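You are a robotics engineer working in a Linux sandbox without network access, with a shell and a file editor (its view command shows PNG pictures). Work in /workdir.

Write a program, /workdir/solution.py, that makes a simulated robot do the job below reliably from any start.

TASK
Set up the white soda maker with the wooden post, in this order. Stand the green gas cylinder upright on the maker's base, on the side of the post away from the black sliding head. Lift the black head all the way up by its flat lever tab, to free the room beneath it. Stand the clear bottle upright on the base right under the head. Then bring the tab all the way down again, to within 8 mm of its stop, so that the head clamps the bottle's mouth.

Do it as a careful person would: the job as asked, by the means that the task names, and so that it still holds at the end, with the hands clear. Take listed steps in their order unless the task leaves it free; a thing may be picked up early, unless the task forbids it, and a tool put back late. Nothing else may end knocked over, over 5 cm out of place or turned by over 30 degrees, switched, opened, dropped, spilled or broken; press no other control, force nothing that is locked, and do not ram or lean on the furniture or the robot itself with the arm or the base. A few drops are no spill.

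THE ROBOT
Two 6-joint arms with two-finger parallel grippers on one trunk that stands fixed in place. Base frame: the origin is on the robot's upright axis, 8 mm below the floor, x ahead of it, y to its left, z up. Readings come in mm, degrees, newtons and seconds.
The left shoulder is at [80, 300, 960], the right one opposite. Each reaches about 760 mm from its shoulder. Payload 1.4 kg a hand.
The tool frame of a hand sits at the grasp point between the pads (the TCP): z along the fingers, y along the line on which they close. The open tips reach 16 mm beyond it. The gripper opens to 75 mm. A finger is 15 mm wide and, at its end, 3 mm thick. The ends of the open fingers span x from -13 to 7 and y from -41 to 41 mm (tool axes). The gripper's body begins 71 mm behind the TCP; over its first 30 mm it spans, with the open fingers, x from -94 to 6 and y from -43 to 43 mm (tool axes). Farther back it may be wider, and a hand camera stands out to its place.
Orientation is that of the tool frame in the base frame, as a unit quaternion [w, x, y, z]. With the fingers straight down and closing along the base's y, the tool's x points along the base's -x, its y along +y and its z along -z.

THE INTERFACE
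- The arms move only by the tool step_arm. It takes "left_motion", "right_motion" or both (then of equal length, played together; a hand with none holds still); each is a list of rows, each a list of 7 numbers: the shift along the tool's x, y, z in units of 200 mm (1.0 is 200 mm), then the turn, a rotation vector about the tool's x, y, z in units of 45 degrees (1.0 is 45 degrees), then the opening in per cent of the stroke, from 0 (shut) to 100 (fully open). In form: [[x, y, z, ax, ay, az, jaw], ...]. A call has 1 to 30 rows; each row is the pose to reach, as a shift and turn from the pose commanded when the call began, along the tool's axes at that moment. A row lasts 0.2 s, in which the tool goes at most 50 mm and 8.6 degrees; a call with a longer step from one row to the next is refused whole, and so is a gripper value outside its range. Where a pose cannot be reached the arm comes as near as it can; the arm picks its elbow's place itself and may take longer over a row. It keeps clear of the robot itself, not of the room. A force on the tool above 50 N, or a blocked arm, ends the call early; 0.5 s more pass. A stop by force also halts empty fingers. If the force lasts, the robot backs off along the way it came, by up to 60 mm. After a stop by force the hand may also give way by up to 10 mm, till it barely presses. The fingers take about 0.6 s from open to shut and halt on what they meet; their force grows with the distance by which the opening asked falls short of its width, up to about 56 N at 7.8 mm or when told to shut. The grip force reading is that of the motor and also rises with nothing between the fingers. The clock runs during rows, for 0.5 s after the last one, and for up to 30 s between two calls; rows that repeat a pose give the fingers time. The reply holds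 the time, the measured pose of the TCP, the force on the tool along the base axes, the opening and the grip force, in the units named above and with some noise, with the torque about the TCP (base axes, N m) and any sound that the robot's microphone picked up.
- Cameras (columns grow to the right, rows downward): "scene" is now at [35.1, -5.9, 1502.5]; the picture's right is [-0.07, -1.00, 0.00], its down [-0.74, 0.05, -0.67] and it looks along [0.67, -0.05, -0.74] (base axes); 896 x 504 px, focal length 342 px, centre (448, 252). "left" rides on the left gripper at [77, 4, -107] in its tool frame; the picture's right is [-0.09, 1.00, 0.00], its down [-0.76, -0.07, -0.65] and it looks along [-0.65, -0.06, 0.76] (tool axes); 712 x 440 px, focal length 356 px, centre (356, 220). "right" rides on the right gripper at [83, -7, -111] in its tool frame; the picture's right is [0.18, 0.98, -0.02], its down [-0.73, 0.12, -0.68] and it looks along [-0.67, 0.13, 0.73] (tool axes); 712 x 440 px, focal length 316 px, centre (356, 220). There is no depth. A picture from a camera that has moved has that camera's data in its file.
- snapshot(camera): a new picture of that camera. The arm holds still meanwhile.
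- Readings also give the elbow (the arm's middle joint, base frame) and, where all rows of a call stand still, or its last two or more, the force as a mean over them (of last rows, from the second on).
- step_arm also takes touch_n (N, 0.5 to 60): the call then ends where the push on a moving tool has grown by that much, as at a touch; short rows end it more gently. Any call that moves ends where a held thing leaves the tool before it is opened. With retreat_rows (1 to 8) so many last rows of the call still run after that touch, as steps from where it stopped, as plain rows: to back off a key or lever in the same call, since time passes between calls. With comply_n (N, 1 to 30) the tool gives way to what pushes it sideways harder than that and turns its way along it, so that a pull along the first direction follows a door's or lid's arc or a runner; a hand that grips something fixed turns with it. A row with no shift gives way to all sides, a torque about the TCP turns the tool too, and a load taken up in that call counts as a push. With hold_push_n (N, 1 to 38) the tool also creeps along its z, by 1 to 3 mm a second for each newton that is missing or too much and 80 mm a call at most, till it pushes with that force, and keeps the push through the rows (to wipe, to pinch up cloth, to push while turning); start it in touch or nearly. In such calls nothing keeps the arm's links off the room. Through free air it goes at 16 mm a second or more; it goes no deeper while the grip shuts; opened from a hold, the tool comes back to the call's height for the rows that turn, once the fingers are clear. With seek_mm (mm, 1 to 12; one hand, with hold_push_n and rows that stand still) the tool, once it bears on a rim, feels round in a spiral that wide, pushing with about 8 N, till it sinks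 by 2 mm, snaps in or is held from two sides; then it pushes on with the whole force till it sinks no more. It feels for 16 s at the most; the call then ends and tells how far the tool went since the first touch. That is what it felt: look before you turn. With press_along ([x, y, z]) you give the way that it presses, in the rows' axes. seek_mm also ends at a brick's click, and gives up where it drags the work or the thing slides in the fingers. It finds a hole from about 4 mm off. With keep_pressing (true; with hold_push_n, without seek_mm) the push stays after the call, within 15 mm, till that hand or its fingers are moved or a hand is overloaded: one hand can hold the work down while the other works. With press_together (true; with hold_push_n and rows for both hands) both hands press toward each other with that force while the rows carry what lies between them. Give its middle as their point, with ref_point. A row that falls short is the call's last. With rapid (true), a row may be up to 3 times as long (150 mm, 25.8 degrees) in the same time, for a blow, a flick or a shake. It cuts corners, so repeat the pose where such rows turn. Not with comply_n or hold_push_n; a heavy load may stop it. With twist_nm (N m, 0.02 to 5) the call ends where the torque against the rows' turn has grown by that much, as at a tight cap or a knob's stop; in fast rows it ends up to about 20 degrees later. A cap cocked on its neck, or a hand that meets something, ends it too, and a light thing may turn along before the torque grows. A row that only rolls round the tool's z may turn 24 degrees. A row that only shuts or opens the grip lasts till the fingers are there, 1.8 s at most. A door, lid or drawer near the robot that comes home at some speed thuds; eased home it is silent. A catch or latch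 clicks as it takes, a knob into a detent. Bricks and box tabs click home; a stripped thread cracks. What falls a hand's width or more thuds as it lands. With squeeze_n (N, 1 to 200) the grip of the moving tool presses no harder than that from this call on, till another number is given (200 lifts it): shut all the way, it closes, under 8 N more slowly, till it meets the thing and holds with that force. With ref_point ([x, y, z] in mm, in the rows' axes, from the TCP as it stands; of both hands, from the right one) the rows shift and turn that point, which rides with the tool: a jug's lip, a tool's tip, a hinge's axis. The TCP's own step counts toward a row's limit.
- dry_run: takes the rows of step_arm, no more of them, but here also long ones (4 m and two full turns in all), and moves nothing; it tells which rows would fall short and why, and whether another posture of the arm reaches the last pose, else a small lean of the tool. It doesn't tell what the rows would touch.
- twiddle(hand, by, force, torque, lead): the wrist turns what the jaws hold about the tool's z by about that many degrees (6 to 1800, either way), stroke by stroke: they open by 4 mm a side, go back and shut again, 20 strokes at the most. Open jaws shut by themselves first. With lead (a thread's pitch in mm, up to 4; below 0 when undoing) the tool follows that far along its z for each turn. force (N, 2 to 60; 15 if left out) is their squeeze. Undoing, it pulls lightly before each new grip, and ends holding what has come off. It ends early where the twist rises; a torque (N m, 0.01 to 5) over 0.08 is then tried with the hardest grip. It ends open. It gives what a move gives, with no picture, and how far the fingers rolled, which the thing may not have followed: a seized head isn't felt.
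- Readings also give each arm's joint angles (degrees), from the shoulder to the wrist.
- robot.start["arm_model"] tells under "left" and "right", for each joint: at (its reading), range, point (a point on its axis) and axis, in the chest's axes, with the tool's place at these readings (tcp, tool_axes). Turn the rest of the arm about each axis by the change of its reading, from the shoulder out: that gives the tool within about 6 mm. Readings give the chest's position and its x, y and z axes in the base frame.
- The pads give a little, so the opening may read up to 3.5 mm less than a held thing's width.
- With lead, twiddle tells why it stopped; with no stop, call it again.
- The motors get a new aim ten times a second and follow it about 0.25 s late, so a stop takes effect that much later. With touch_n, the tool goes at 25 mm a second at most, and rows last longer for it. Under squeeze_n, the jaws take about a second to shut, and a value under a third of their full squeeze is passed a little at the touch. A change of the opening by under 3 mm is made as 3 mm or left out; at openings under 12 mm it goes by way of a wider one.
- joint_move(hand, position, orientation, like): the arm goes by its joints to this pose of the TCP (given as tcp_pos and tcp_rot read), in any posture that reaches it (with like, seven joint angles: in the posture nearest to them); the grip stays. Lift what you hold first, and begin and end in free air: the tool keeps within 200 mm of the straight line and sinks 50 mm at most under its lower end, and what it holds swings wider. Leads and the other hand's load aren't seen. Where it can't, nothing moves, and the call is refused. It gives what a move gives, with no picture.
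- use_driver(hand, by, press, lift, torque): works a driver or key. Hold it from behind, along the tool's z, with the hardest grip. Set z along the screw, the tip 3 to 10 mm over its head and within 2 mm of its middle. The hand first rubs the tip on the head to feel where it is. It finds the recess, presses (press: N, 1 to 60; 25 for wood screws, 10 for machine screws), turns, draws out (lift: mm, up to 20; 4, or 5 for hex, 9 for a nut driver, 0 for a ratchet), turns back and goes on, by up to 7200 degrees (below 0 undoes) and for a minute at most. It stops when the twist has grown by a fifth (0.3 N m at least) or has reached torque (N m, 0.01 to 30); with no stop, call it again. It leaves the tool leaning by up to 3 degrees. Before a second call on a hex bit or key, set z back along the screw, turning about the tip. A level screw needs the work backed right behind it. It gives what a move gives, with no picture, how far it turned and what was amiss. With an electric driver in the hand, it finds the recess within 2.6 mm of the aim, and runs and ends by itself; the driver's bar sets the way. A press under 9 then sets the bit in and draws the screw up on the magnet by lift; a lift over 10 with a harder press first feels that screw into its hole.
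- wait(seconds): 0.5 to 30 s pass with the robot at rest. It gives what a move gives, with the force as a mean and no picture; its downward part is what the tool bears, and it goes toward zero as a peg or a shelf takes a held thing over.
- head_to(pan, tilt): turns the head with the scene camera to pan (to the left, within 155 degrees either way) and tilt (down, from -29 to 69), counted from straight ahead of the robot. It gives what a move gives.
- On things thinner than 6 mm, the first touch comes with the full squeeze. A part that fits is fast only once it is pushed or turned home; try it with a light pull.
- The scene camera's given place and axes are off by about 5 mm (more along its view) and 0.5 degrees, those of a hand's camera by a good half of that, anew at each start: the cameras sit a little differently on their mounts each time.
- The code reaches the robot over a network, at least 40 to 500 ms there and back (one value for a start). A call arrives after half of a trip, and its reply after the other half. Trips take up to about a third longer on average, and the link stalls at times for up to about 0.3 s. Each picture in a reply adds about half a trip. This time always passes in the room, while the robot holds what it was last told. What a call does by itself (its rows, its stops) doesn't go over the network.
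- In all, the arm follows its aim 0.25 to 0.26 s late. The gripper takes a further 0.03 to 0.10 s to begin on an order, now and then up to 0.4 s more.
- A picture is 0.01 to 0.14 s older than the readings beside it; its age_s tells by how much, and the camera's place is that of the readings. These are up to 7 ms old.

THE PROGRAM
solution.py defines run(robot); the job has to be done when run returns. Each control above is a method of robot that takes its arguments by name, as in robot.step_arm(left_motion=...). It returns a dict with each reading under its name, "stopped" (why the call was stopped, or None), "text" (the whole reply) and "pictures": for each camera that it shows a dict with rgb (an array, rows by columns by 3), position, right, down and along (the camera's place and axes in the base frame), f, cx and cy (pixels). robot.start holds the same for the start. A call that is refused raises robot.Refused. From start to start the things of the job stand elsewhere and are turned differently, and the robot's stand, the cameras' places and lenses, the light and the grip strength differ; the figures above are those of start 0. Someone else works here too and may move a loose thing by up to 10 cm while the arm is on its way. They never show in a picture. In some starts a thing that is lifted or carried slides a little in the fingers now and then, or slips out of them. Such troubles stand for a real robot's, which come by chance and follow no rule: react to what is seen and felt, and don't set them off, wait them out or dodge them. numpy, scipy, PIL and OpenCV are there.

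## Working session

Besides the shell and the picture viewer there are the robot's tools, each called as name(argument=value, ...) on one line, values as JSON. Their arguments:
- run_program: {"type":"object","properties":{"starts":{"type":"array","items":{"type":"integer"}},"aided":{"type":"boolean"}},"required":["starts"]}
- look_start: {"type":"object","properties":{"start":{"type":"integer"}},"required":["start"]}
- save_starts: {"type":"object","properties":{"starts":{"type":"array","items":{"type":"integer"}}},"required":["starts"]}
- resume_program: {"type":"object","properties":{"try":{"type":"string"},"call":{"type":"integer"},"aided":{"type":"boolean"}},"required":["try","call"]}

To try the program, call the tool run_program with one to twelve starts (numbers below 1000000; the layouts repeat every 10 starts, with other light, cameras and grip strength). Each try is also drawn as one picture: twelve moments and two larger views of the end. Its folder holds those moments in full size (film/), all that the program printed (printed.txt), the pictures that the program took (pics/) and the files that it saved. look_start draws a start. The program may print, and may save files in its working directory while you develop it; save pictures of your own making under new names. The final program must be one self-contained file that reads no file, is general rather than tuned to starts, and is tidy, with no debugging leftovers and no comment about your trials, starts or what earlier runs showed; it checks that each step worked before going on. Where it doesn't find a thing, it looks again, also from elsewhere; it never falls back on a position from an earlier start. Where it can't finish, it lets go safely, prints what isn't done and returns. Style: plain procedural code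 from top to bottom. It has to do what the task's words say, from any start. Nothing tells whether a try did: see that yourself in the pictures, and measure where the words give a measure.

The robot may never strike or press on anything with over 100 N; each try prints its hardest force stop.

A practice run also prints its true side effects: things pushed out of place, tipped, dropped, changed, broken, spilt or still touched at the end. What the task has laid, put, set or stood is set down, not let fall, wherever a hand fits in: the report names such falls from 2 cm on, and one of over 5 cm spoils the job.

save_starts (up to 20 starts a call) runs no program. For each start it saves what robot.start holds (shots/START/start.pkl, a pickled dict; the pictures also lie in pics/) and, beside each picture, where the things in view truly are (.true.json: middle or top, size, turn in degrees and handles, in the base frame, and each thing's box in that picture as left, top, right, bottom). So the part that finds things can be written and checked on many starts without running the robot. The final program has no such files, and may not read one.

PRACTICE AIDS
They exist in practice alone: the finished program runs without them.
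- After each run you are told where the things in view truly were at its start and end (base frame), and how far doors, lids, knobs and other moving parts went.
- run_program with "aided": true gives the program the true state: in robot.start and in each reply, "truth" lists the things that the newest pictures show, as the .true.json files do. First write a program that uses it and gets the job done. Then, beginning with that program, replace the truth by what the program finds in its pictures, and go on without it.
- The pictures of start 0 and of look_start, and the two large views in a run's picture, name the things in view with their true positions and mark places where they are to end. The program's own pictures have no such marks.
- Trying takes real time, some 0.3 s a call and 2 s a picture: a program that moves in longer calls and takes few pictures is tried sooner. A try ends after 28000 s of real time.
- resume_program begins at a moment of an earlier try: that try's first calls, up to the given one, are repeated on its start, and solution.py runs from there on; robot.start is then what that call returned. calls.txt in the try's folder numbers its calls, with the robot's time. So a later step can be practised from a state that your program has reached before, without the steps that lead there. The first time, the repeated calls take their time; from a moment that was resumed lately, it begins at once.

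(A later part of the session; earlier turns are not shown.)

```bash
cd /workdir; wc -l dev/p?.py dev/wrap.py dev/e5.py; cat dev/p1.py dev/p2.py
```

```text
  189 dev/p1.py
  304 dev/p2.py
   63 dev/p3.py
   69 dev/p4.py
  175 dev/p5.py
  244 dev/p6.py
   85 dev/wrap.py
   23 dev/e5.py
 1152 total
"""Set up the soda maker: cylinder into its bay, head up, bottle under it, head down.

Things are found by matching their known outlines to the edges in the pictures. The same match
tells how far a hand truly lies from its readings. Lengths are in mm, poses are 4 x 4 matrices.
"""
import itertools

import cv2
import numpy as np
from scipy import ndimage
from scipy.spatial import ConvexHull
from scipy.spatial.transform import Rotation

HANDS = {"left": 1, "right": -1}
RANDOM = np.random.default_rng(1)
WORK_HEIGHT = 885  # about where a table top is; the pictures tell its true height

# The maker's own frame: origin under the middle of its base, y toward the head, z up.
# Boxes are (low corner, high corner, rounding); round things are lists of (radius, height).
BASE = ((-70, -115, 0), (70, 115, 20), 9)
POST = ((-48, -27.5, 10), (48, 3.5, 305), 7)
ROOF = ((-49.5, -110, 295), (49.5, 99, 335), 13)
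TAB = ((-23, 80, 228), (23, 134, 240), 3)
DISC = [(25, 222), (25, 246)]
ROD = [(8, 240), (8, 300)]
BUTTON = [(19.5, 334), (19.5, 343.5)]
HEAD_Y, BUTTON_Y = 60, 30
DECK, TAB_Z, STROKE = 20, 234, 44
SLOT_Y = {"cylinder": -72, "bottle": HEAD_Y}
PROFILE = {"cylinder": [(29, 0), (29, 210), (11, 241), (11, 265)],
           "bottle": [(36, 0), (36, 131), (18.5, 187), (18.5, 200)]}

# Sections of a finger: (tool z, lowest tool x, highest tool x, thickness).
FINGER = [(16, -7.3, 5.3, 2.7), (-12.5, -28, 6.6, 6.6), (-38, -50, 7, 17), (-71, -94, 7, 26)]

# What the program has learnt so far.
POSE = {}
PARENT = {"maker": "table", "head": "maker", "cylinder": "table", "bottle": "table"}
ARM = {}
CLUTTER = {}


# ---------------------------------------------------------------- poses

def shift(x=0.0, y=0.0, z=0.0):
    step = np.stack(np.broadcast_arrays(x, y, z), -1)
    result = np.tile(np.eye(4), step.shape[:-1] + (1, 1))
    result[..., :3, 3] = step
    return result


def turn(axis, degrees):
    angle = np.radians(degrees)
    i, j = {"x": (1, 2), "y": (2, 0), "z": (0, 1)}[axis]
    result = np.tile(np.eye(4), np.shape(angle) + (1, 1))
    result[..., i, i] = result[..., j, j] = np.cos(angle)
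    result[..., j, i] = np.sin(angle)
    result[..., i, j] = -np.sin(angle)
    return result


def make_pose(rotation, position):
    result = shift(*position)
    result[:3, :3] = rotation
    return result


def place_points(pose, points):
    return points @ np.swapaxes(pose[..., :3, :3], -1, -2) + pose[..., None, :3, 3]


def relative(frame, pose):
    return np.linalg.inv(frame) @ pose


def nudged(pose, change):
    """The pose shifted by change[:3] and turned about its own origin by change[3:] degrees."""
    spin = Rotation.from_rotvec(change[3:], degrees=True).as_matrix()
    return make_pose(spin @ pose[:3, :3], pose[:3, 3] + change[:3])


def difference(start, end):
    """The change that nudges start into end."""
    spin = Rotation.from_matrix(end[:3, :3] @ start[:3, :3].T).as_rotvec(degrees=True)
    return np.r_[end[:3, 3] - start[:3, 3], spin]


def facing(yaw, pitch, roll=0.0):
    """A tool that points along yaw and pitch (downward); without roll its camera hangs below."""
    return turn("z", yaw) @ turn("y", pitch + 90) @ turn("z", roll)


def bearing(vector):
    return np.degrees(np.arctan2(vector[..., 1], vector[..., 0]))


def lean(pose):
    return np.degrees(np.arccos(min(pose[2, 2], 1.0)))


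# ---------------------------------------------------------------- shapes

def solid(points):
    """A convex body as its corners, its edges and its bounding planes."""
    hull = ConvexHull(points)
    edges = np.unique(np.sort(hull.simplices[:, [0, 1, 1, 2, 2, 0]].reshape(-1, 2)), axis=0)
    return hull.points, edges, np.unique(hull.equations.round(5), axis=0)


def box_points(low, high, rounding, steps=5):
    a, b = np.meshgrid(*[np.linspace(0, np.pi / 2, steps)] * 2)
    octant = np.stack([np.cos(a) * np.cos(b), np.cos(a) * np.sin(b), np.sin(a)], -1).reshape(-1, 3)
    corner = np.subtract(high, low) / 2 - rounding + rounding * np.unique(octant.round(6), axis=0)
    signs = np.array(list(itertools.product((-1, 1), repeat=3)))
    return (np.add(high, low) / 2 + signs[:, None] * corner).reshape(-1, 3)


def ring_points(profile, y=0.0, steps=40):
    angles = np.linspace(0, 2 * np.pi, steps, endpoint=False)
    return np.array([[r * np.cos(a), y + r * np.sin(a), z] for r, z in profile for a in angles])


def finger_points(sections, side):
    return np.array([[x, side * y, z] for z, low, high, thick in sections
                     for x in (low, high) for y in (0, thick)])


SOLIDS = {"maker": [solid(box_points(*box)) for box in (BASE, POST, ROOF)]
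          + [solid(ring_points(ROD, HEAD_Y)), solid(ring_points(BUTTON, BUTTON_Y))],
          "head": [solid(ring_points(DISC, HEAD_Y)), solid(box_points(*TAB))],
          **{name: [solid(ring_points(profile[:3])), solid(ring_points(profile[2:]))]
             for name, profile in PROFILE.items()}}
FINGER_SOLIDS = {side: [solid(finger_points(FINGER[i:i + 2], side)) for i in range(3)] for side in (-1, 1)}
HAND_SOLIDS = [solid(box_points((-94, -48, -92), (7, 48, -59), 3, 2)),
               solid(box_points((-95, -32, -200), (-12, 32, -90), 12, 2))]
LINK_BOXES = [((-42, -42, -30), (42, 42, 300)), ((-100, -42, -42), (0, 42, 275)), ((-100, -36, -35), (32, 36, 108))]
LINK_SOLIDS = [solid(box_points(*box, 12, 2)) for box in LINK_BOXES]


# ---------------------------------------------------------------- kinematics

SHOULDER = (60.0, 300.0, 960.0)
SHOULDER_OUT, UPPER_ARM, FOREARM, WRIST, TOOL = 20.0, 264.0, (-60.0, 0.0, 245.0), 74.0, (44.0, 0.0, 166.3)
JOINT_LOW = np.array([-140, -88, 16, -88, -88, -118])
JOINT_HIGH = np.array([140, 118, 175, 88, 88, 118])
STIFFNESS = np.array([80, 80, 80, 10, 10, 10])  # N m per radian
FRICTION = np.outer((-1, 1), (0.2, 0.6, 0.55, 0.4, 0.3, 0.25))  # degrees by which a joint trails, each way
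GIVE = np.array([0, 0, -0.65, 0, 0.08, 0])  # mm and degrees per newton that the readings don't show


def links(hand, joints):
    """The poses of shoulder, elbow, wrist pitch, wrist yaw and tool at these joint angles."""
    q = np.moveaxis(joints, -1, 0)
    foot = shift(SHOULDER[0], HANDS[hand] * SHOULDER[1], SHOULDER[2])
    shoulder = foot @ turn("z", q[0]) @ shift(SHOULDER_OUT) @ turn("y", q[1])
    elbow = shoulder @ shift(z=UPPER_ARM) @ turn("y", q[2])
    pitch = elbow @ shift(*FOREARM) @ turn("y", q[3])
    yaw = pitch @ shift(z=WRIST) @ turn("x", q[4])
    return shoulder, elbow, pitch, yaw, yaw @ turn("z", q[5]) @ shift(*TOOL)


def joints_for(hand, tool):
    """The joint angles for a tool pose, and how many mm of reach are left."""
    wrist = (tool @ shift(*np.negative(TOOL)))[..., :3, 3] - np.multiply(SHOULDER, (1, HANDS[hand], 1))
    swing = bearing(wrist)
    rest = turn("z", -swing) @ tool
    pitch = np.arctan2(-rest[..., 2, 2], rest[..., 0, 2]) + np.pi / 2
    yaw = np.arcsin(np.clip(-rest[..., 1, 2], -1, 1))
    roll = np.arctan2(rest[..., 1, 0], rest[..., 1, 1])
    out = np.hypot(wrist[..., 0], wrist[..., 1]) - SHOULDER_OUT - WRIST * np.sin(pitch)
    up = wrist[..., 2] - WRIST * np.cos(pitch)
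    span, fore = np.hypot(out, up), np.linalg.norm(FOREARM)
    bend = np.arccos(np.clip((span ** 2 - UPPER_ARM ** 2 - fore ** 2) / (2 * UPPER_ARM * fore), -1, 0.99))
    shoulder = np.arctan2(out, up) - np.arctan2(fore * np.sin(bend), UPPER_ARM + fore * np.cos(bend))
    elbow = bend - np.arctan2(FOREARM[0], FOREARM[2])
    angles = np.stack([np.radians(swing), shoulder, elbow, pitch - shoulder - elbow, yaw, roll], -1)
    return np.degrees(angles), UPPER_ARM + fore - span


def levers(hand, joints):
    """How many mm the tool rises for one degree at each joint."""
    return (links(hand, joints + 0.1 * np.eye(6))[-1][:, 2, 3] - links(hand, joints)[-1][2, 3]) / 0.1


def sag(hand, joints):
    """How many degrees each joint must be led ahead to bear one newton at the tool."""
    return np.degrees(np.degrees(levers(hand, joints)) / 1000 / STIFFNESS)


# ---------------------------------------------------------------- readings

def lineage(name):
    return [name] + (lineage(PARENT[name]) if name in PARENT else [])


def set_pose(name, pose):
    """Move a thing in the model, with all that rides on it."""
    motion = pose @ np.linalg.inv(POSE.setdefault(name, pose))
    for other in POSE:
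        if name in lineage(other):
            moved = motion @ POSE[other]
            POSE[other] = make_pose(Rotation.from_matrix(moved[:3, :3]).as_matrix(), moved[:3, 3])


def unrolled(tool):
    return facing(bearing(tool[:3, 2]), -np.degrees(np.arcsin(np.clip(tool[2, 2], -1, 1))))[:3, :3]


def with_error(hand, tool, sign):
    """The true pose for a reading (sign 1), or the reading for a true pose (sign -1)."""
    error = ARM[hand]["error"] + ARM[hand]["load"] * GIVE
    return nudged(tool, sign * np.r_[error[:3], unrolled(tool) @ error[3:]])


def take_reading(hand, reading):
    ARM[hand]["reading"] = reading
    ARM[hand]["joints"] = joints_for(hand, reading)[0]
    set_pose(hand, with_error(hand, reading, 1))


def take_reply(reply):
    for hand in HANDS:
        rotation = Rotation.from_quat(np.roll(reply[hand + "_tcp_rot"], -1)).as_matrix()
        take_reading(hand, make_pose(rotation, reply[hand + "_tcp_pos"]))
        ARM[hand]["width"] = reply[hand + "_grip_width"]


def camera_pose(picture):
    axes = np.transpose([picture["right"], picture["down"], picture["along"]])
    return make_pose(Rotation.from_matrix(axes).as_matrix(), picture["position"])


def look(robot, camera):
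    picture = robot.snapshot(camera=camera)["pictures"][camera]
    if camera in HANDS:
        take_reading(camera, camera_pose(picture) @ np.linalg.inv(ARM[camera]["bracket"]))
    return {"camera": camera, "given": camera_pose(picture), "f": picture["f"],
            "centre": np.array([picture["cx"], picture["cy"]]) - 0.5,
            "image": cv2.GaussianBlur(np.asarray(picture["rgb"], np.float32), (0, 0), 0.7)}


def begin(robot):
    for name in ("scene mount", "left mount", "right mount", "table"):
        POSE[name] = np.eye(4)
    for hand in HANDS:
        ARM[hand] = {"error": np.zeros(6), "lag": FRICTION, "sense": np.zeros(6), "load": 0.0, "opening": 75.0}
    take_reply(robot.start)
    for hand, arm in ARM.items():
        arm["bracket"] = relative(arm["reading"], camera_pose(robot.start["pictures"][hand]))
        arm["goal"] = arm["command"] = arm["reading"]


# ---------------------------------------------------------------- matching outlines to pictures

def eye(view):
    camera = view["camera"]
    carrier = POSE[camera] @ ARM[camera]["bracket"] if camera in HANDS else view["given"]
    return carrier @ POSE[camera + " mount"]


def pixels(view, seen):
    """Where points, given in the camera's frame, lie in the picture."""
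    return seen[..., :2] / np.maximum(seen[..., 2:], 1.0) * view["f"] + view["centre"]


def project(view, points):
    return pixels(view, place_points(np.linalg.inv(eye(view)), points))


def in_picture(view, spots, border=3):
    return ((spots > border) & (spots < np.array(view["image"].shape[1::-1]) - 1 - border)).all(-1)


def pieces():
    """All convex bodies in the model as (owner, solid, pose); those without an owner only hide others."""
    found = [(name, part, POSE[name]) for name in SOLIDS if name in POSE for part in SOLIDS[name]]
    for hand, arm in ARM.items():
        for side, parts in FINGER_SOLIDS.items():
            pose = POSE[hand] @ shift(y=side * arm["width"] / 2)
            found += [(owner, part, pose) for owner, part in zip((hand, hand, None), parts)]
        found += [(None, part, POSE[hand]) for part in HAND_SOLIDS]
        found += [(None, part, pose) for part, pose in zip(LINK_SOLIDS, links(hand, arm["joints"]))]
    return found


def rim(view, part, pose):
    """The corners of a convex body's silhouette, in the camera's frame."""
    near = 15.0
    seen = place_points(pose, part[0])
    a, b = seen[part[1][(seen[part[1], 2] > near).sum(1) == 1].T]
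    seen = np.vstack([seen[seen[:, 2] > near], a + (b - a) * (near - a[:, 2:]) / (b - a)[:, 2:]])
    if len(seen) < 3:
        return seen[:0]
    return seen[cv2.convexHull(pixels(view, seen).astype(np.float32), returnPoints=False)[:, 0]]


def hidden_by(part, pose, seen, joined):
    """Which points lie behind a body; where it is joined to theirs, those before it count too."""
    planes = part[2] @ np.linalg.inv(pose)
    slope = seen @ planes[:, :3].T + 1e-9
    meets = (0.7 - planes[:, 3]) / slope
    enters, leaves = np.where(slope < 0, meets, 0).max(1), np.where(slope > 0, meets, np.inf).min(1)
    return (enters < leaves) & (joined | (enters < 1))


def outline(view, name, bodies, spacing=3.0):
    """The visible silhouette of a thing: points in the camera's frame and their outward picture normals."""
    to_eye = np.linalg.inv(eye(view))
    bodies = [(owner, part, to_eye @ pose) for owner, part, pose in bodies]
    rims = [rim(view, part, pose) for _, part, pose in bodies]
    points, normals = [np.zeros((0, 3))], [np.zeros((0, 2))]
    for (owner, _, _), corners in zip(bodies, rims):
        if owner != name or len(corners) < 3:
            continue
        loop = np.vstack([corners, corners[:1]])
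        sides = np.diff(pixels(view, loop), axis=0)
        lengths = np.linalg.norm(sides, axis=1) + 1e-9
        ends = np.cumsum(lengths)
        along = np.arange(0, ends[-1], spacing)
        side = np.searchsorted(ends, along)
        share = (ends[side] - along) / lengths[side]
        first, second = (share / loop[side, 2])[:, None], ((1 - share) / loop[side + 1, 2])[:, None]
        seen = (first * loop[side] + second * loop[side + 1]) / (first + second)
        spots = pixels(view, seen)
        shown = in_picture(view, spots)
        for (other, part, pose), other_corners in zip(bodies, rims):
            if other_corners is corners or len(other_corners) < 3 or other == "bottle" != name:
                continue
            frame = pixels(view, other_corners)
            test = shown & ((spots > frame.min(0) - 2) & (spots < frame.max(0) + 2)).all(1)
            if test.any():
                shown[test] = ~hidden_by(part, pose, seen[test], other == name != "maker")
        points.append(seen[shown])
        normals.append((sides[:, ::-1] * (1, -1) / lengths[:, None])[side[shown]])
    return np.vstack(points), np.vstack(normals)


def colours(view, spots):
    spots = np.asarray(spots, np.float32)
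    return cv2.remap(view["image"], spots[..., 0], spots[..., 1], cv2.INTER_CUBIC, borderMode=cv2.BORDER_REPLICATE)


def edges_across(view, spots, normals, reach, count=10):
    """For each outline point, the offsets and strengths (0 to 1) of the edges that run parallel to it."""
    offsets = np.arange(-reach - 5, reach + 5.1, 0.5)
    line = spots[:, None] + offsets[:, None] * normals[:, None]
    tangent = normals[:, None, ::-1] * (1, -1)
    strips = [colours(view, line + k * tangent) for k in (-2, -1, 0, 1, 2)]
    across = np.linalg.norm(ndimage.gaussian_filter1d(np.mean(strips, 0), 1.0, axis=1, order=1), axis=2) * 2
    along = np.linalg.norm(2 * (strips[4] - strips[0]) + strips[3] - strips[1], axis=2) / 10
    sharp = np.maximum(across - 0.8 * ndimage.grey_opening(across, (1, 17)) - 1.5 * along, 0)
    before, here, after = across[:, :-2], across[:, 1:-1], across[:, 2:]
    strength = (sharp / (across + 2.5))[:, 1:-1] * (here > before) * (here >= after) * (abs(offsets[1:-1]) <= reach)
    exact = offsets[1:-1] + 0.25 * (after - before) / np.maximum(2 * here - before - after, 1e-3)
    best = np.argsort(-strength, axis=1)[:, :count]
    return np.take_along_axis(exact, best, 1), np.take_along_axis(strength, best, 1)


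def blur_of(view, seen):
    """How many pixels an edge may lie from its model."""
    return np.hypot(0.55, 0.45 * view["f"] / seen[:, 2])


def agreement(view, name):
    """How well a thing's outline lies on edges (0 to 1), and how many of its points show."""
    seen, normals = outline(view, name, pieces())
    if not len(seen):
        return 0.0, 0
    offsets, strength = edges_across(view, pixels(view, seen), normals, 5)
    hits = np.minimum(strength / 0.35, 1) * np.exp(-0.5 * (offsets / blur_of(view, seen)[:, None] / 1.3) ** 2)
    return hits.max(1).mean(), len(seen)


def pivot(name):
    return POSE[PARENT[name]] if PARENT.get(name) in HANDS else shift(*POSE[name][:3, 3])


def evidence(views, names, free, reach):
    """The edges near all outline points, and how each free coordinate moves these points."""
    rows, bodies = [], pieces()
    for view, name in itertools.product(views, names):
        seen, normals = outline(view, name, bodies, 2.5 if view["camera"] == "scene" else 4.0)
        slope = np.c_[normals, -(normals * seen[:, :2]).sum(1) / seen[:, 2]] * view["f"] / seen[:, 2:]
        columns = []
        for node, spread in free.items():
            mount = node == view["camera"] + " mount"
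            frame = np.eye(4) if mount else relative(pivot(node), eye(view))
            sign = int(node in lineage(name)) - int(mount or node == view["camera"])
            push = slope @ frame[:3, :3].T
            columns.append(sign * np.c_[push, np.radians(np.cross(place_points(frame, seen), push))] * spread)
        effect = np.hstack(columns)
        if effect.any():
            far = np.ceil(np.clip(3 * np.median(np.linalg.norm(effect, axis=1)), 5, reach))
            rows.append((effect, *edges_across(view, pixels(view, seen), normals, far), blur_of(view, seen)))
    return [np.concatenate(column) for column in zip(*rows)]


def fit(views, names, free, tries=60):
    """Move the free things, by about their given spread at most, till the named outlines lie on edges."""
    total = np.zeros(6 * len(free))
    for count, reach, widths in ((tries, 45, (7, 5, 4, 3, 2.3, 1.7, 1.3, 1)), (1, 8, (2, 1.5, 1, 1)), (1, 5, (1, 1))):
        found = evidence(views, names, free, reach) if count else None
        if not found:
            continue
        effect, offsets, strength, blur = found
        steps = RANDOM.normal(size=(count, len(total))) * np.linspace(0, 1.6, count)[:, None] ** 0.5
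        narrow = np.where(np.arange(count) % 3 == 2, 0.4, 1.0)[:, None, None]
        for width in widths:
            miss = (offsets - (steps @ effect.T)[..., None]) / blur[:, None]
            likely = strength ** 2 * np.exp(-0.5 * (miss / np.maximum(width * narrow, 1)) ** 2)
            support = likely.sum(2) + 0.03
            merit = np.log(support).sum(1) / 6 - 0.5 * ((total + steps) ** 2).sum(1)
            weight = likely / (6 * support * blur ** 2)[..., None]
            normal = (effect.T * weight.sum(2)[:, None]) @ effect + np.eye(len(total))
            steps = np.linalg.solve(normal, ((weight * offsets).sum(2) @ effect - total)[..., None])[..., 0]
        step = steps[merit.argmax()]
        total += step
        for (node, spread), part in zip(free.items(), step.reshape(-1, 6)):
            frame = pivot(node)
            set_pose(node, frame @ nudged(np.eye(4), part * spread) @ relative(frame, POSE[node]))
    for hand in set(free) & set(HANDS):
        arm = ARM[hand]
        error = difference(arm["reading"], POSE[hand])
        arm["error"] = np.r_[error[:3], error[3:] @ unrolled(arm["reading"])] - arm["load"] * GIVE


# ---------------------------------------------------------------- finding things

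def edge_maps(view):
    """How clearly an edge passes near each pixel, for each of twelve directions."""
    if "maps" not in view:
        smooth = cv2.GaussianBlur(view["image"], (0, 0), 0.8)
        dx, dy = cv2.Sobel(smooth, -1, 1, 0) / 8, cv2.Sobel(smooth, -1, 0, 1) / 8
        slopes = [np.linalg.norm(dx * np.cos(a) + dy * np.sin(a), axis=2) for a in np.arange(12) * np.pi / 12]
        maps = np.array([np.maximum(slopes[k] - 2 * slopes[k - 6], 0) / (slopes[k] + 2) for k in range(12)])
        maps = ndimage.gaussian_filter(maps, (0, 1.2, 1.2))
        view["maps"] = maps - 0.7 * ndimage.gaussian_filter(maps, (0, 7, 7))
    return view["maps"]


def candidates(view, name, cells, count):
    """The poses near those given at which a thing's outline meets the most edges."""
    maps, found = edge_maps(view), []
    steps = np.array([(x, y, 0) for x in np.arange(-50, 50, 7.2) for y in np.arange(-50, 50, 5)])
    for cell in cells:
        seen, normals = outline(view, name, [(name, part, cell) for part in SOLIDS[name]], 4.0)
        if len(seen) < 20:
            continue
        spots = pixels(view, seen + (steps @ eye(view)[:3, :3])[:, None])
        inside = in_picture(view, spots)
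        u, v = np.moveaxis(spots.round().astype(int) * inside[..., None], -1, 0)
        scores = (maps[(bearing(normals) / 15).round().astype(int) % 12, v, u] * inside).sum(1) / (len(seen) + 15)
        found.append((scores.max(), shift(*steps[scores.argmax()]) @ cell))
    return [pose for _, pose in sorted(found, key=lambda entry: -entry[0])[:count]]


def colour_match(view, name):
    """The share of a thing's middle line that has the right colour: wood, green or nearly grey."""
    heights = {"maker": (60, 220), "cylinder": (15, 230), "bottle": (15, 180)}[name]
    line = np.linspace(*[(0, -12 * (name == "maker"), z) for z in heights], 24)
    red, green, blue = colours(view, project(view, place_points(POSE[name], line))[None])[0].T + 5
    if name == "maker":
        return np.mean(red > 1.2 * blue)
    return np.mean((green > 1.18 * red) == (name == "cylinder"))


def search(view, name, centre=None):
    """Find a thing anywhere within reach, or near a given place. Tells whether it was found."""
    known = dict(POSE)
    if centre is None:
        places = list(itertools.product(range(450, 851, 100), range(-600, 601, 100)))
    else:
        places = centre[:2] + np.array(list(itertools.product((-100, 0, 100), repeat=2)))
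    if name == "maker":
        height = POSE["maker"][2, 3] if "maker" in POSE else WORK_HEIGHT
        cells = [shift(x, y, height) @ turn("z", yaw) for x, y in places for yaw in range(-45, 46, 10) if abs(y) < 450]
        free = {"maker": (10, 6, 0.5 if "maker" in POSE else 15, 0, 0, 5)}
    else:
        cells = [shift(x, y, POSE["maker"][2, 3]) for x, y in places] + [POSE["maker"] @ shift(-20, SLOT_Y[name], DECK)]
        free = {name: (5, 4, 0, 0, 0, 0)}
    best_score, best = 0.5, known
    for pose in candidates(view, name, cells, 8):
        set_pose(name, pose)
        fit([view], [name], free, 12)
        match, shown = agreement(view, name)
        score = match * min(shown / 50, 1) * min(0.4 + colour_match(view, name), 1)
        if score > best_score:
            best_score, best = score, dict(POSE)
    POSE.clear()
    POSE.update(best)
    return best is not known
```

```bash
cd /workdir; cat dev/p3.py dev/p4.py dev/p5.py
```

```text
# ---------------------------------------------------------------- other things on the table

MAP_CORNER, MAP_CELL, MAP_SHAPE = np.array([200.0, -800.0, 0.0]), 8.0, (100, 200, 56)


def silhouettes(view):
    mask = np.zeros(view["image"].shape[:2], np.uint8)
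    for _, part, pose in pieces():
        corners = rim(view, part, relative(eye(view), pose))
        if len(corners) > 2:
            cv2.fillConvexPoly(mask, pixels(view, corners).round().astype(np.int32), 1)
    return cv2.dilate(mask, np.ones((7, 7), np.uint8)) > 0


def raised_points(main, others):
    """Points above the table that belong to no known thing, by stereo between turns of the head."""
    def texture(view):
        return view["image"] - cv2.GaussianBlur(view["image"], (0, 0), 2.0)

    def lens(view):
        return np.array([[view["f"], 0, view["centre"][0]], [0, view["f"], view["centre"][1]], [0, 0, 1]])

    camera, size = eye(main), main["image"].shape[1::-1]
    drop = camera[2, 3] - POSE["maker"][2, 3]
    nearness = np.arange(0.36, 2.1, 0.02)
    own, unknown = texture(main), ~silhouettes(main)
    layers = [np.dstack([texture(view), ~silhouettes(view)]).astype(np.float32) for view in others]
    costs = np.zeros((len(nearness),) + unknown.shape, np.float32)
    for cost, near in zip(costs, nearness):
        weight = np.zeros_like(cost)
        for view, layer in zip(others, layers):
            step = relative(eye(view), camera)
            plane = step[:3, :3] - np.outer(step[:3, 3], camera[2, :3]) * near / drop
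            warped = cv2.warpPerspective(layer, lens(view) @ plane @ np.linalg.inv(lens(main)), size,
                                         flags=cv2.INTER_LINEAR | cv2.WARP_INVERSE_MAP)
            usable = (warped[..., 3] > 0.99) & unknown
            cost += usable * np.sqrt((warped[..., :3] - own) ** 2 @ np.ones(3, np.float32))
            weight += usable
        cost[:] = (cv2.blur(cost, (7, 7)) + 3) / (cv2.blur(weight, (7, 7)) + 0.01)
    best, lowest = costs.argmin(0), costs.min(0)
    rival = np.where(abs(np.arange(len(nearness))[:, None, None] - best) > 5, costs, np.inf).min(0)
    v, u = np.nonzero(unknown & (lowest < 0.7 * costs[nearness < 1.03].min(0)) & (lowest < 0.72 * rival))
    rays = np.c_[u, v, np.ones(len(u))] @ (camera[:3, :3] @ np.linalg.inv(lens(main))).T
    points = camera[:3, 3] - rays * (drop / nearness[best[v, u]] / rays[:, 2])[:, None]
    return points[rays[:, 2] < 0]


def map_clutter(points):
    """Store the distance to the nearest other thing for all places above the table."""
    CLUTTER.clear()
    from_hands = np.min([np.linalg.norm(points - POSE[hand][:3, 3], axis=1) for hand in HANDS], 0)
    points = points[(clearance(points) > 20) & (from_hands > 200) & (points[:, 0] > 400)]
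    CLUTTER["corner"] = MAP_CORNER + (0, 0, POSE["maker"][2, 3])
    cells = ((points - CLUTTER["corner"]) / MAP_CELL).round().astype(int)
    counts = np.zeros(MAP_SHAPE)
    np.add.at(counts, tuple(cells[((cells >= 0) & (cells < MAP_SHAPE)).all(1)].T), 1)
    filled = (counts > 0) & (ndimage.uniform_filter(counts, 3) * 27 > 14)
    filled = np.flip(np.logical_or.accumulate(np.flip(filled, 2), 2), 2)
    filled &= (ndimage.uniform_filter(filled[..., 0] * 49.0, 7) > 7)[..., None]
    filled[-1, -1, 0] = True
    CLUTTER["distance"] = ndimage.distance_transform_edt(~filled) * MAP_CELL


# ---------------------------------------------------------------- moving the soft arms

def between(start, end, step, degrees):
    change = difference(start, end)
    count = int(max(np.linalg.norm(change[:3]) / step, np.linalg.norm(change[3:]) / degrees)) + 1
    return [nudged(start, change * (k + 1) / count) for k in range(count)]


def swing(robot, hand, reading):
    """Go by the joints to a pose as the motors read it, and drop all corrections."""
    turned = np.roll(Rotation.from_matrix(reading[:3, :3]).as_quat(), 1)
    take_reply(robot.joint_move(hand=hand, position=reading[:3, 3].tolist(), orientation=turned.tolist()))
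    ARM[hand].update(goal=reading, command=reading, load=0.0, lag=FRICTION, sense=np.zeros(6))


def send(robot, hand, commands):
    arm = ARM[hand]
    poses = [pose for pair in zip([arm["command"]] + commands, commands) for pose in between(*pair, 48, 8.3)]
    for first in range(0, len(poses), 30):
        batch = poses[first:first + 30]
        steps = [difference(np.eye(4), relative(arm["command"], pose)) / np.repeat((200, 45), 3) for pose in batch]
        reply = robot.step_arm(**{hand + "_motion": [step.tolist() + [arm["opening"] / 0.75] for step in steps]})
        take_reply(reply)
        arm["command"] = batch[-1]
        if reply["stopped"]:
            swing(robot, hand, arm["reading"])
            raise RuntimeError(f"the {hand} arm was stopped ({reply['stopped']})")


def shares(sense):
    return np.array([1 - sense, 1 + sense]) / 2


def move(robot, hand, targets, speed=150.0, load=None):
    """Take the true tool through the targets in straight lines, while the force that it bears goes over to load."""
    arm = ARM[hand]
    goals = [arm["goal"]] + [with_error(hand, target, -1) for target in targets]
    path = [pose for pair in zip(goals, goals[1:]) for pose in between(*pair, speed / 5, speed / 20)]
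    load = arm["load"] if load is None else load
    path += goals[-1:] * (int(abs(load - arm["load"]) / 0.5) + 1 - len(path))
    commands, before = [], joints_for(hand, goals[0])[0]
    for goal, borne in zip(path, np.linspace(arm["load"], load, len(path) + 1)[1:]):
        joints = joints_for(hand, goal)[0]
        arm["sense"] = np.clip(arm["sense"] + 8 * (joints - before), -1, 1)
        lag = (shares(arm["sense"]) * (arm["lag"] + 0.05 * abs(borne) * FRICTION)).sum(0)
        commands.append(links(hand, np.clip(joints + lag + borne * sag(hand, joints), JOINT_LOW, JOINT_HIGH))[-1])
        before = joints
    arm.update(goal=goals[-1], load=load)
    send(robot, hand, commands)


def settle(robot, hand, tolerance=2.0):
    """Lead each joint on till the tool rests at its goal."""
    arm = ARM[hand]
    for _ in range(6):
        miss = difference(arm["reading"], arm["goal"])
        if np.linalg.norm(miss[:3]) < tolerance and np.linalg.norm(miss[3:]) < tolerance / 2:
            break
        short = joints_for(hand, arm["goal"])[0] - arm["joints"]
        arm["lag"] = np.clip(arm["lag"] + short * (0.2 + 0.6 * shares(arm["sense"])), FRICTION - 1.5, FRICTION + 1.5)
        arm["sense"] = np.clip(arm["sense"] + 8 * short, -1, 1)
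        move(robot, hand, [])


def grip(robot, hand, opening):
    ARM[hand]["opening"] = opening
    send(robot, hand, [ARM[hand]["command"]] * 3)


# ---------------------------------------------------------------- choosing grasps and ways

STAND_OFF, CARRY_HEIGHT, TAB_GAP = 110, 12, 26
RELEASE = {"cylinder": 70.0, "bottle": 60.0}


def outside(gaps):
    return np.linalg.norm(np.maximum(gaps, 0), axis=-1) + np.minimum(gaps.max(-1), 0)


def box_distance(points, box):
    return outside(np.maximum(box[0] - points, points - box[1]))


def round_distance(points, profile):
    radii, heights = np.transpose(profile)
    x, y, z = np.moveaxis(points, -1, 0)
    return outside(np.stack([np.hypot(x, y) - np.interp(z, heights, radii), z - heights[-1], heights[0] - z], -1))


def clearance(points, ignore=()):
    """How far each point is from all that stands on the table, and from the table."""
    flat = points.reshape(-1, 3)
    local = {name: place_points(np.linalg.inv(POSE[name]), flat) for name in SOLIDS if name not in ignore}
    gaps = [box_distance(local["maker"], box) for box in (BASE, POST, ROOF)]
    gaps += [round_distance(local["maker"] - (0, BUTTON_Y, 0), BUTTON) - 10]
    gaps += [round_distance(local[name], profile) for name, profile in PROFILE.items() if name in local]
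    if "head" in local:
        gaps += [box_distance(local["head"], TAB), round_distance(local["head"] - (0, HEAD_Y, 0), DISC)]
    if "table" not in ignore:
        gaps.append(local["maker"][:, 2])
    if CLUTTER:
        cells = (flat - CLUTTER["corner"]).T / MAP_CELL
        gaps.append(ndimage.map_coordinates(CLUTTER["distance"], cells, order=1, mode="nearest") / 2)
    return np.min(gaps, 0).reshape(points.shape[:-1])


def hand_balls(hand, opening):
    """The hand as balls (x, y, z, radius) in the tool's frame."""
    z = np.arange(-71, 17, 7.25)
    top = np.interp(z, (-50, -40, -20, 16), (-94, -62, -39, -7))
    thick = np.interp(z, (-71, -50, -20, 16), (26, 22, 9, 3))
    balls = [(x, side * (opening / 2 + thick[i]), z[i], 0)
             for i in range(len(z)) for x in (top[i], top[i] / 2, 7) for side in (-1, 1)]
    balls += [(x, y, -76, 17) for x in (-80, -44, -8) for y in (-34, 0, 34)]
    balls += [(-44, 0, -110, 33), (-44, 0, -140, 33), (-44, 0, -170, 36), (-110, 0, -167, 40)]
    camera = (ARM[hand]["bracket"] @ shift(z=-10))[:3, 3]
    return np.vstack([balls, np.linspace((0, 0, -100, 12), (*camera, 22), 4)])


def thing_balls(hand, name):
    radii, heights = np.transpose(PROFILE[name])
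    rings = [(np.interp(z, heights, radii), z) for z in np.linspace(0, heights[-1], 6)]
    return np.pad(place_points(relative(POSE[hand], POSE[name]), ring_points(rings, steps=12)), ((0, 0), (0, 1)))


def danger(room):
    """Near 0 with plenty of room, 1 at a touch, and rising steeply beyond."""
    return np.exp(-np.maximum(room, -10) / 3) + np.maximum(-10 - room, 0) * 5 + 0.02 * np.exp(-np.maximum(room, 0) / 20)


def touch_risk(tools, balls, ignore=()):
    return danger((clearance(place_points(tools, balls[:, :3]), ignore) - balls[:, 3]).min(-1)).sum(0)


def arm_risk(hand, tools):
    """The risk that the arm can't take these poses, or that its forearm touches something."""
    error = ARM[hand]["error"]
    joints, reach = joints_for(hand, shift(*-error[:3]) @ tools)
    degrees = np.minimum(joints - JOINT_LOW, JOINT_HIGH - joints).min(-1)
    forearm = np.linspace((-50, 0, 60, 50), (-60, 0, 245, 45), 4)
    return (danger(reach - 4) + danger(2 * degrees - 10)).sum(0) + touch_risk(links(hand, joints)[1], forearm)


def best_choice(risk, *bounds):
    """The least risk, and the numbers within the bounds that give it."""
    low, high = np.transpose(bounds)
    choices = RANDOM.uniform(low, high, (300, len(bounds)))
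    risks = risk(*choices.T)
    for _ in range(8):
        order = np.argsort(risks)[:10]
        spread = 0.6 * choices[order].std(0) + 0.02 * (high - low)
        fresh = np.clip(RANDOM.normal(np.repeat(choices[order], 6, 0), spread), low, high)
        choices, risks = np.vstack([choices[order], fresh]), np.r_[risks[order], risk(*fresh.T)]
    return risks.min(), choices[risks.argmin()]


def backed(tool, distance):
    """The tool drawn back on a level line."""
    yaw = np.radians(bearing(tool[..., :3, 2]))
    return shift(-distance * np.cos(yaw), -distance * np.sin(yaw)) @ tool


def approach_line(tool):
    return np.array([backed(tool, distance) for distance in (0, 15, 35, 60, 85, STAND_OFF)])


def held_by(hand):
    return [name for name in PROFILE if PARENT[name] == hand]


def way_to(hand, target):
    """Poses that lead to the target, bowed out as far as it takes to pass all things."""
    line = np.array(between(with_error(hand, ARM[hand]["goal"], 1), target, 20, 6))
    bow = np.sin(np.linspace(0, np.pi, len(line) + 1)[1:, None]).clip(0) ** 0.8
    held, balls = held_by(hand), hand_balls(hand, max(ARM[hand]["width"], ARM[hand]["opening"]))

    def bowed(x, y, z):
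        return shift(bow * x, bow * y, bow * z) @ line[:, None]

    def risk(x, y, z):
        tools = bowed(x, y, z)
        total = touch_risk(tools, balls + (0, 0, 0, 8), held) + arm_risk(hand, tools) + (x * x + y * y + z * z) / 3e5
        for name in held:
            total += touch_risk(tools, thing_balls(hand, name) + (0, 0, 0, 4), (name, "table")) + z / 100
        return total

    least, choice = best_choice(risk, (-200, 100), (-200, 200), (0, 30 if held else 200))
    if least > 25:
        raise RuntimeError(f"the {hand} hand has no clear way")
    return list(bowed(*choice)[:, 0])


def in_maker(name):
    return relative(POSE["maker"], POSE[name])[:3, 3]


def way_in(name, side):
    """Where a thing's foot goes in the maker's frame: beside the base, over its rim, and into its slot."""
    x, y = -np.cos(np.radians(side)), np.sin(np.radians(side)) * np.sign(SLOT_Y[name])

    def clear_of(box, room):
        far = np.minimum((box[1][0] + room) / -x, (room - box[0][1] - abs(SLOT_Y[name])) / (abs(y) + 1e-6))
        return shift(far * x, SLOT_Y[name] + far * y)

    return np.array([clear_of(BASE, PROFILE[name][0][0] + 20), clear_of(ROOF, 20), shift(0 * x, SLOT_Y[name])])


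def plan_stand(hand, name):
    """The risk, the grasp in the thing's frame, its turn in the maker's frame, and the side it comes in from."""
    ahead = bearing(POSE["maker"][:3, 0]) - bearing(POSE[name][:3, 0])
    heights, pitches = ((140, 195), (-14, 15)) if name == "cylinder" else ((191, 191), (-22, 10))

    def grasp(height, pitch, pick):
        return shift(z=height) @ facing(ahead + pick, pitch) @ shift(z=-3)

    def risk(height, pitch, pick, place, side):
        picking = approach_line(POSE[name] @ grasp(height, pitch, pick))
        placing = POSE["maker"] @ way_in(name, side) @ shift(z=DECK + 6) @ grasp(height, pitch, place - ahead)
        placing = np.concatenate([placing[:2], approach_line(placing[2])])
        return (touch_risk(picking, hand_balls(hand, 75), [name]) + arm_risk(hand, picking)
                + touch_risk(placing, hand_balls(hand, RELEASE[name]), [name]) + arm_risk(hand, placing)
                + ((height - 180) / 200) ** 2 + (pitch / 100) ** 2 + ((pick - place) / 400) ** 2 + (side / 300) ** 2)

    least, (height, pitch, pick, place, side) = best_choice(risk, heights, pitches, (-100, 100), (-80, 80), (0, 80))
    return least, grasp(height, pitch, pick), turn("z", place - pick - ahead), side


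def plan_tab(hand):
    """The risk, and the pose in the head's frame in which one finger lies under the tab and one over it."""
    balls = hand_balls(hand, TAB_GAP)

    def fork(x, y, yaw, roll):
        return shift(x, y, TAB_Z) @ facing(yaw, 0, np.where(roll > 0, 90, -90))

    def risk(x, y, yaw, roll):
        line = POSE["maker"] @ approach_line(fork(x, y, yaw, roll))
        tools = np.concatenate([shift(z=-8) @ line, shift(z=STROKE + 8) @ line])
        return (touch_risk(tools, balls, ["head"]) + touch_risk(shift(z=in_maker("head")[2]) @ line, balls)
                + arm_risk(hand, tools) + ((x + 6) / 30) ** 2 + ((y - 118) / 30) ** 2)

    least, choice = best_choice(risk, (-20, 0), (108, 128), (-90, 50), (-1, 1))
    return least, fork(*choice)
```

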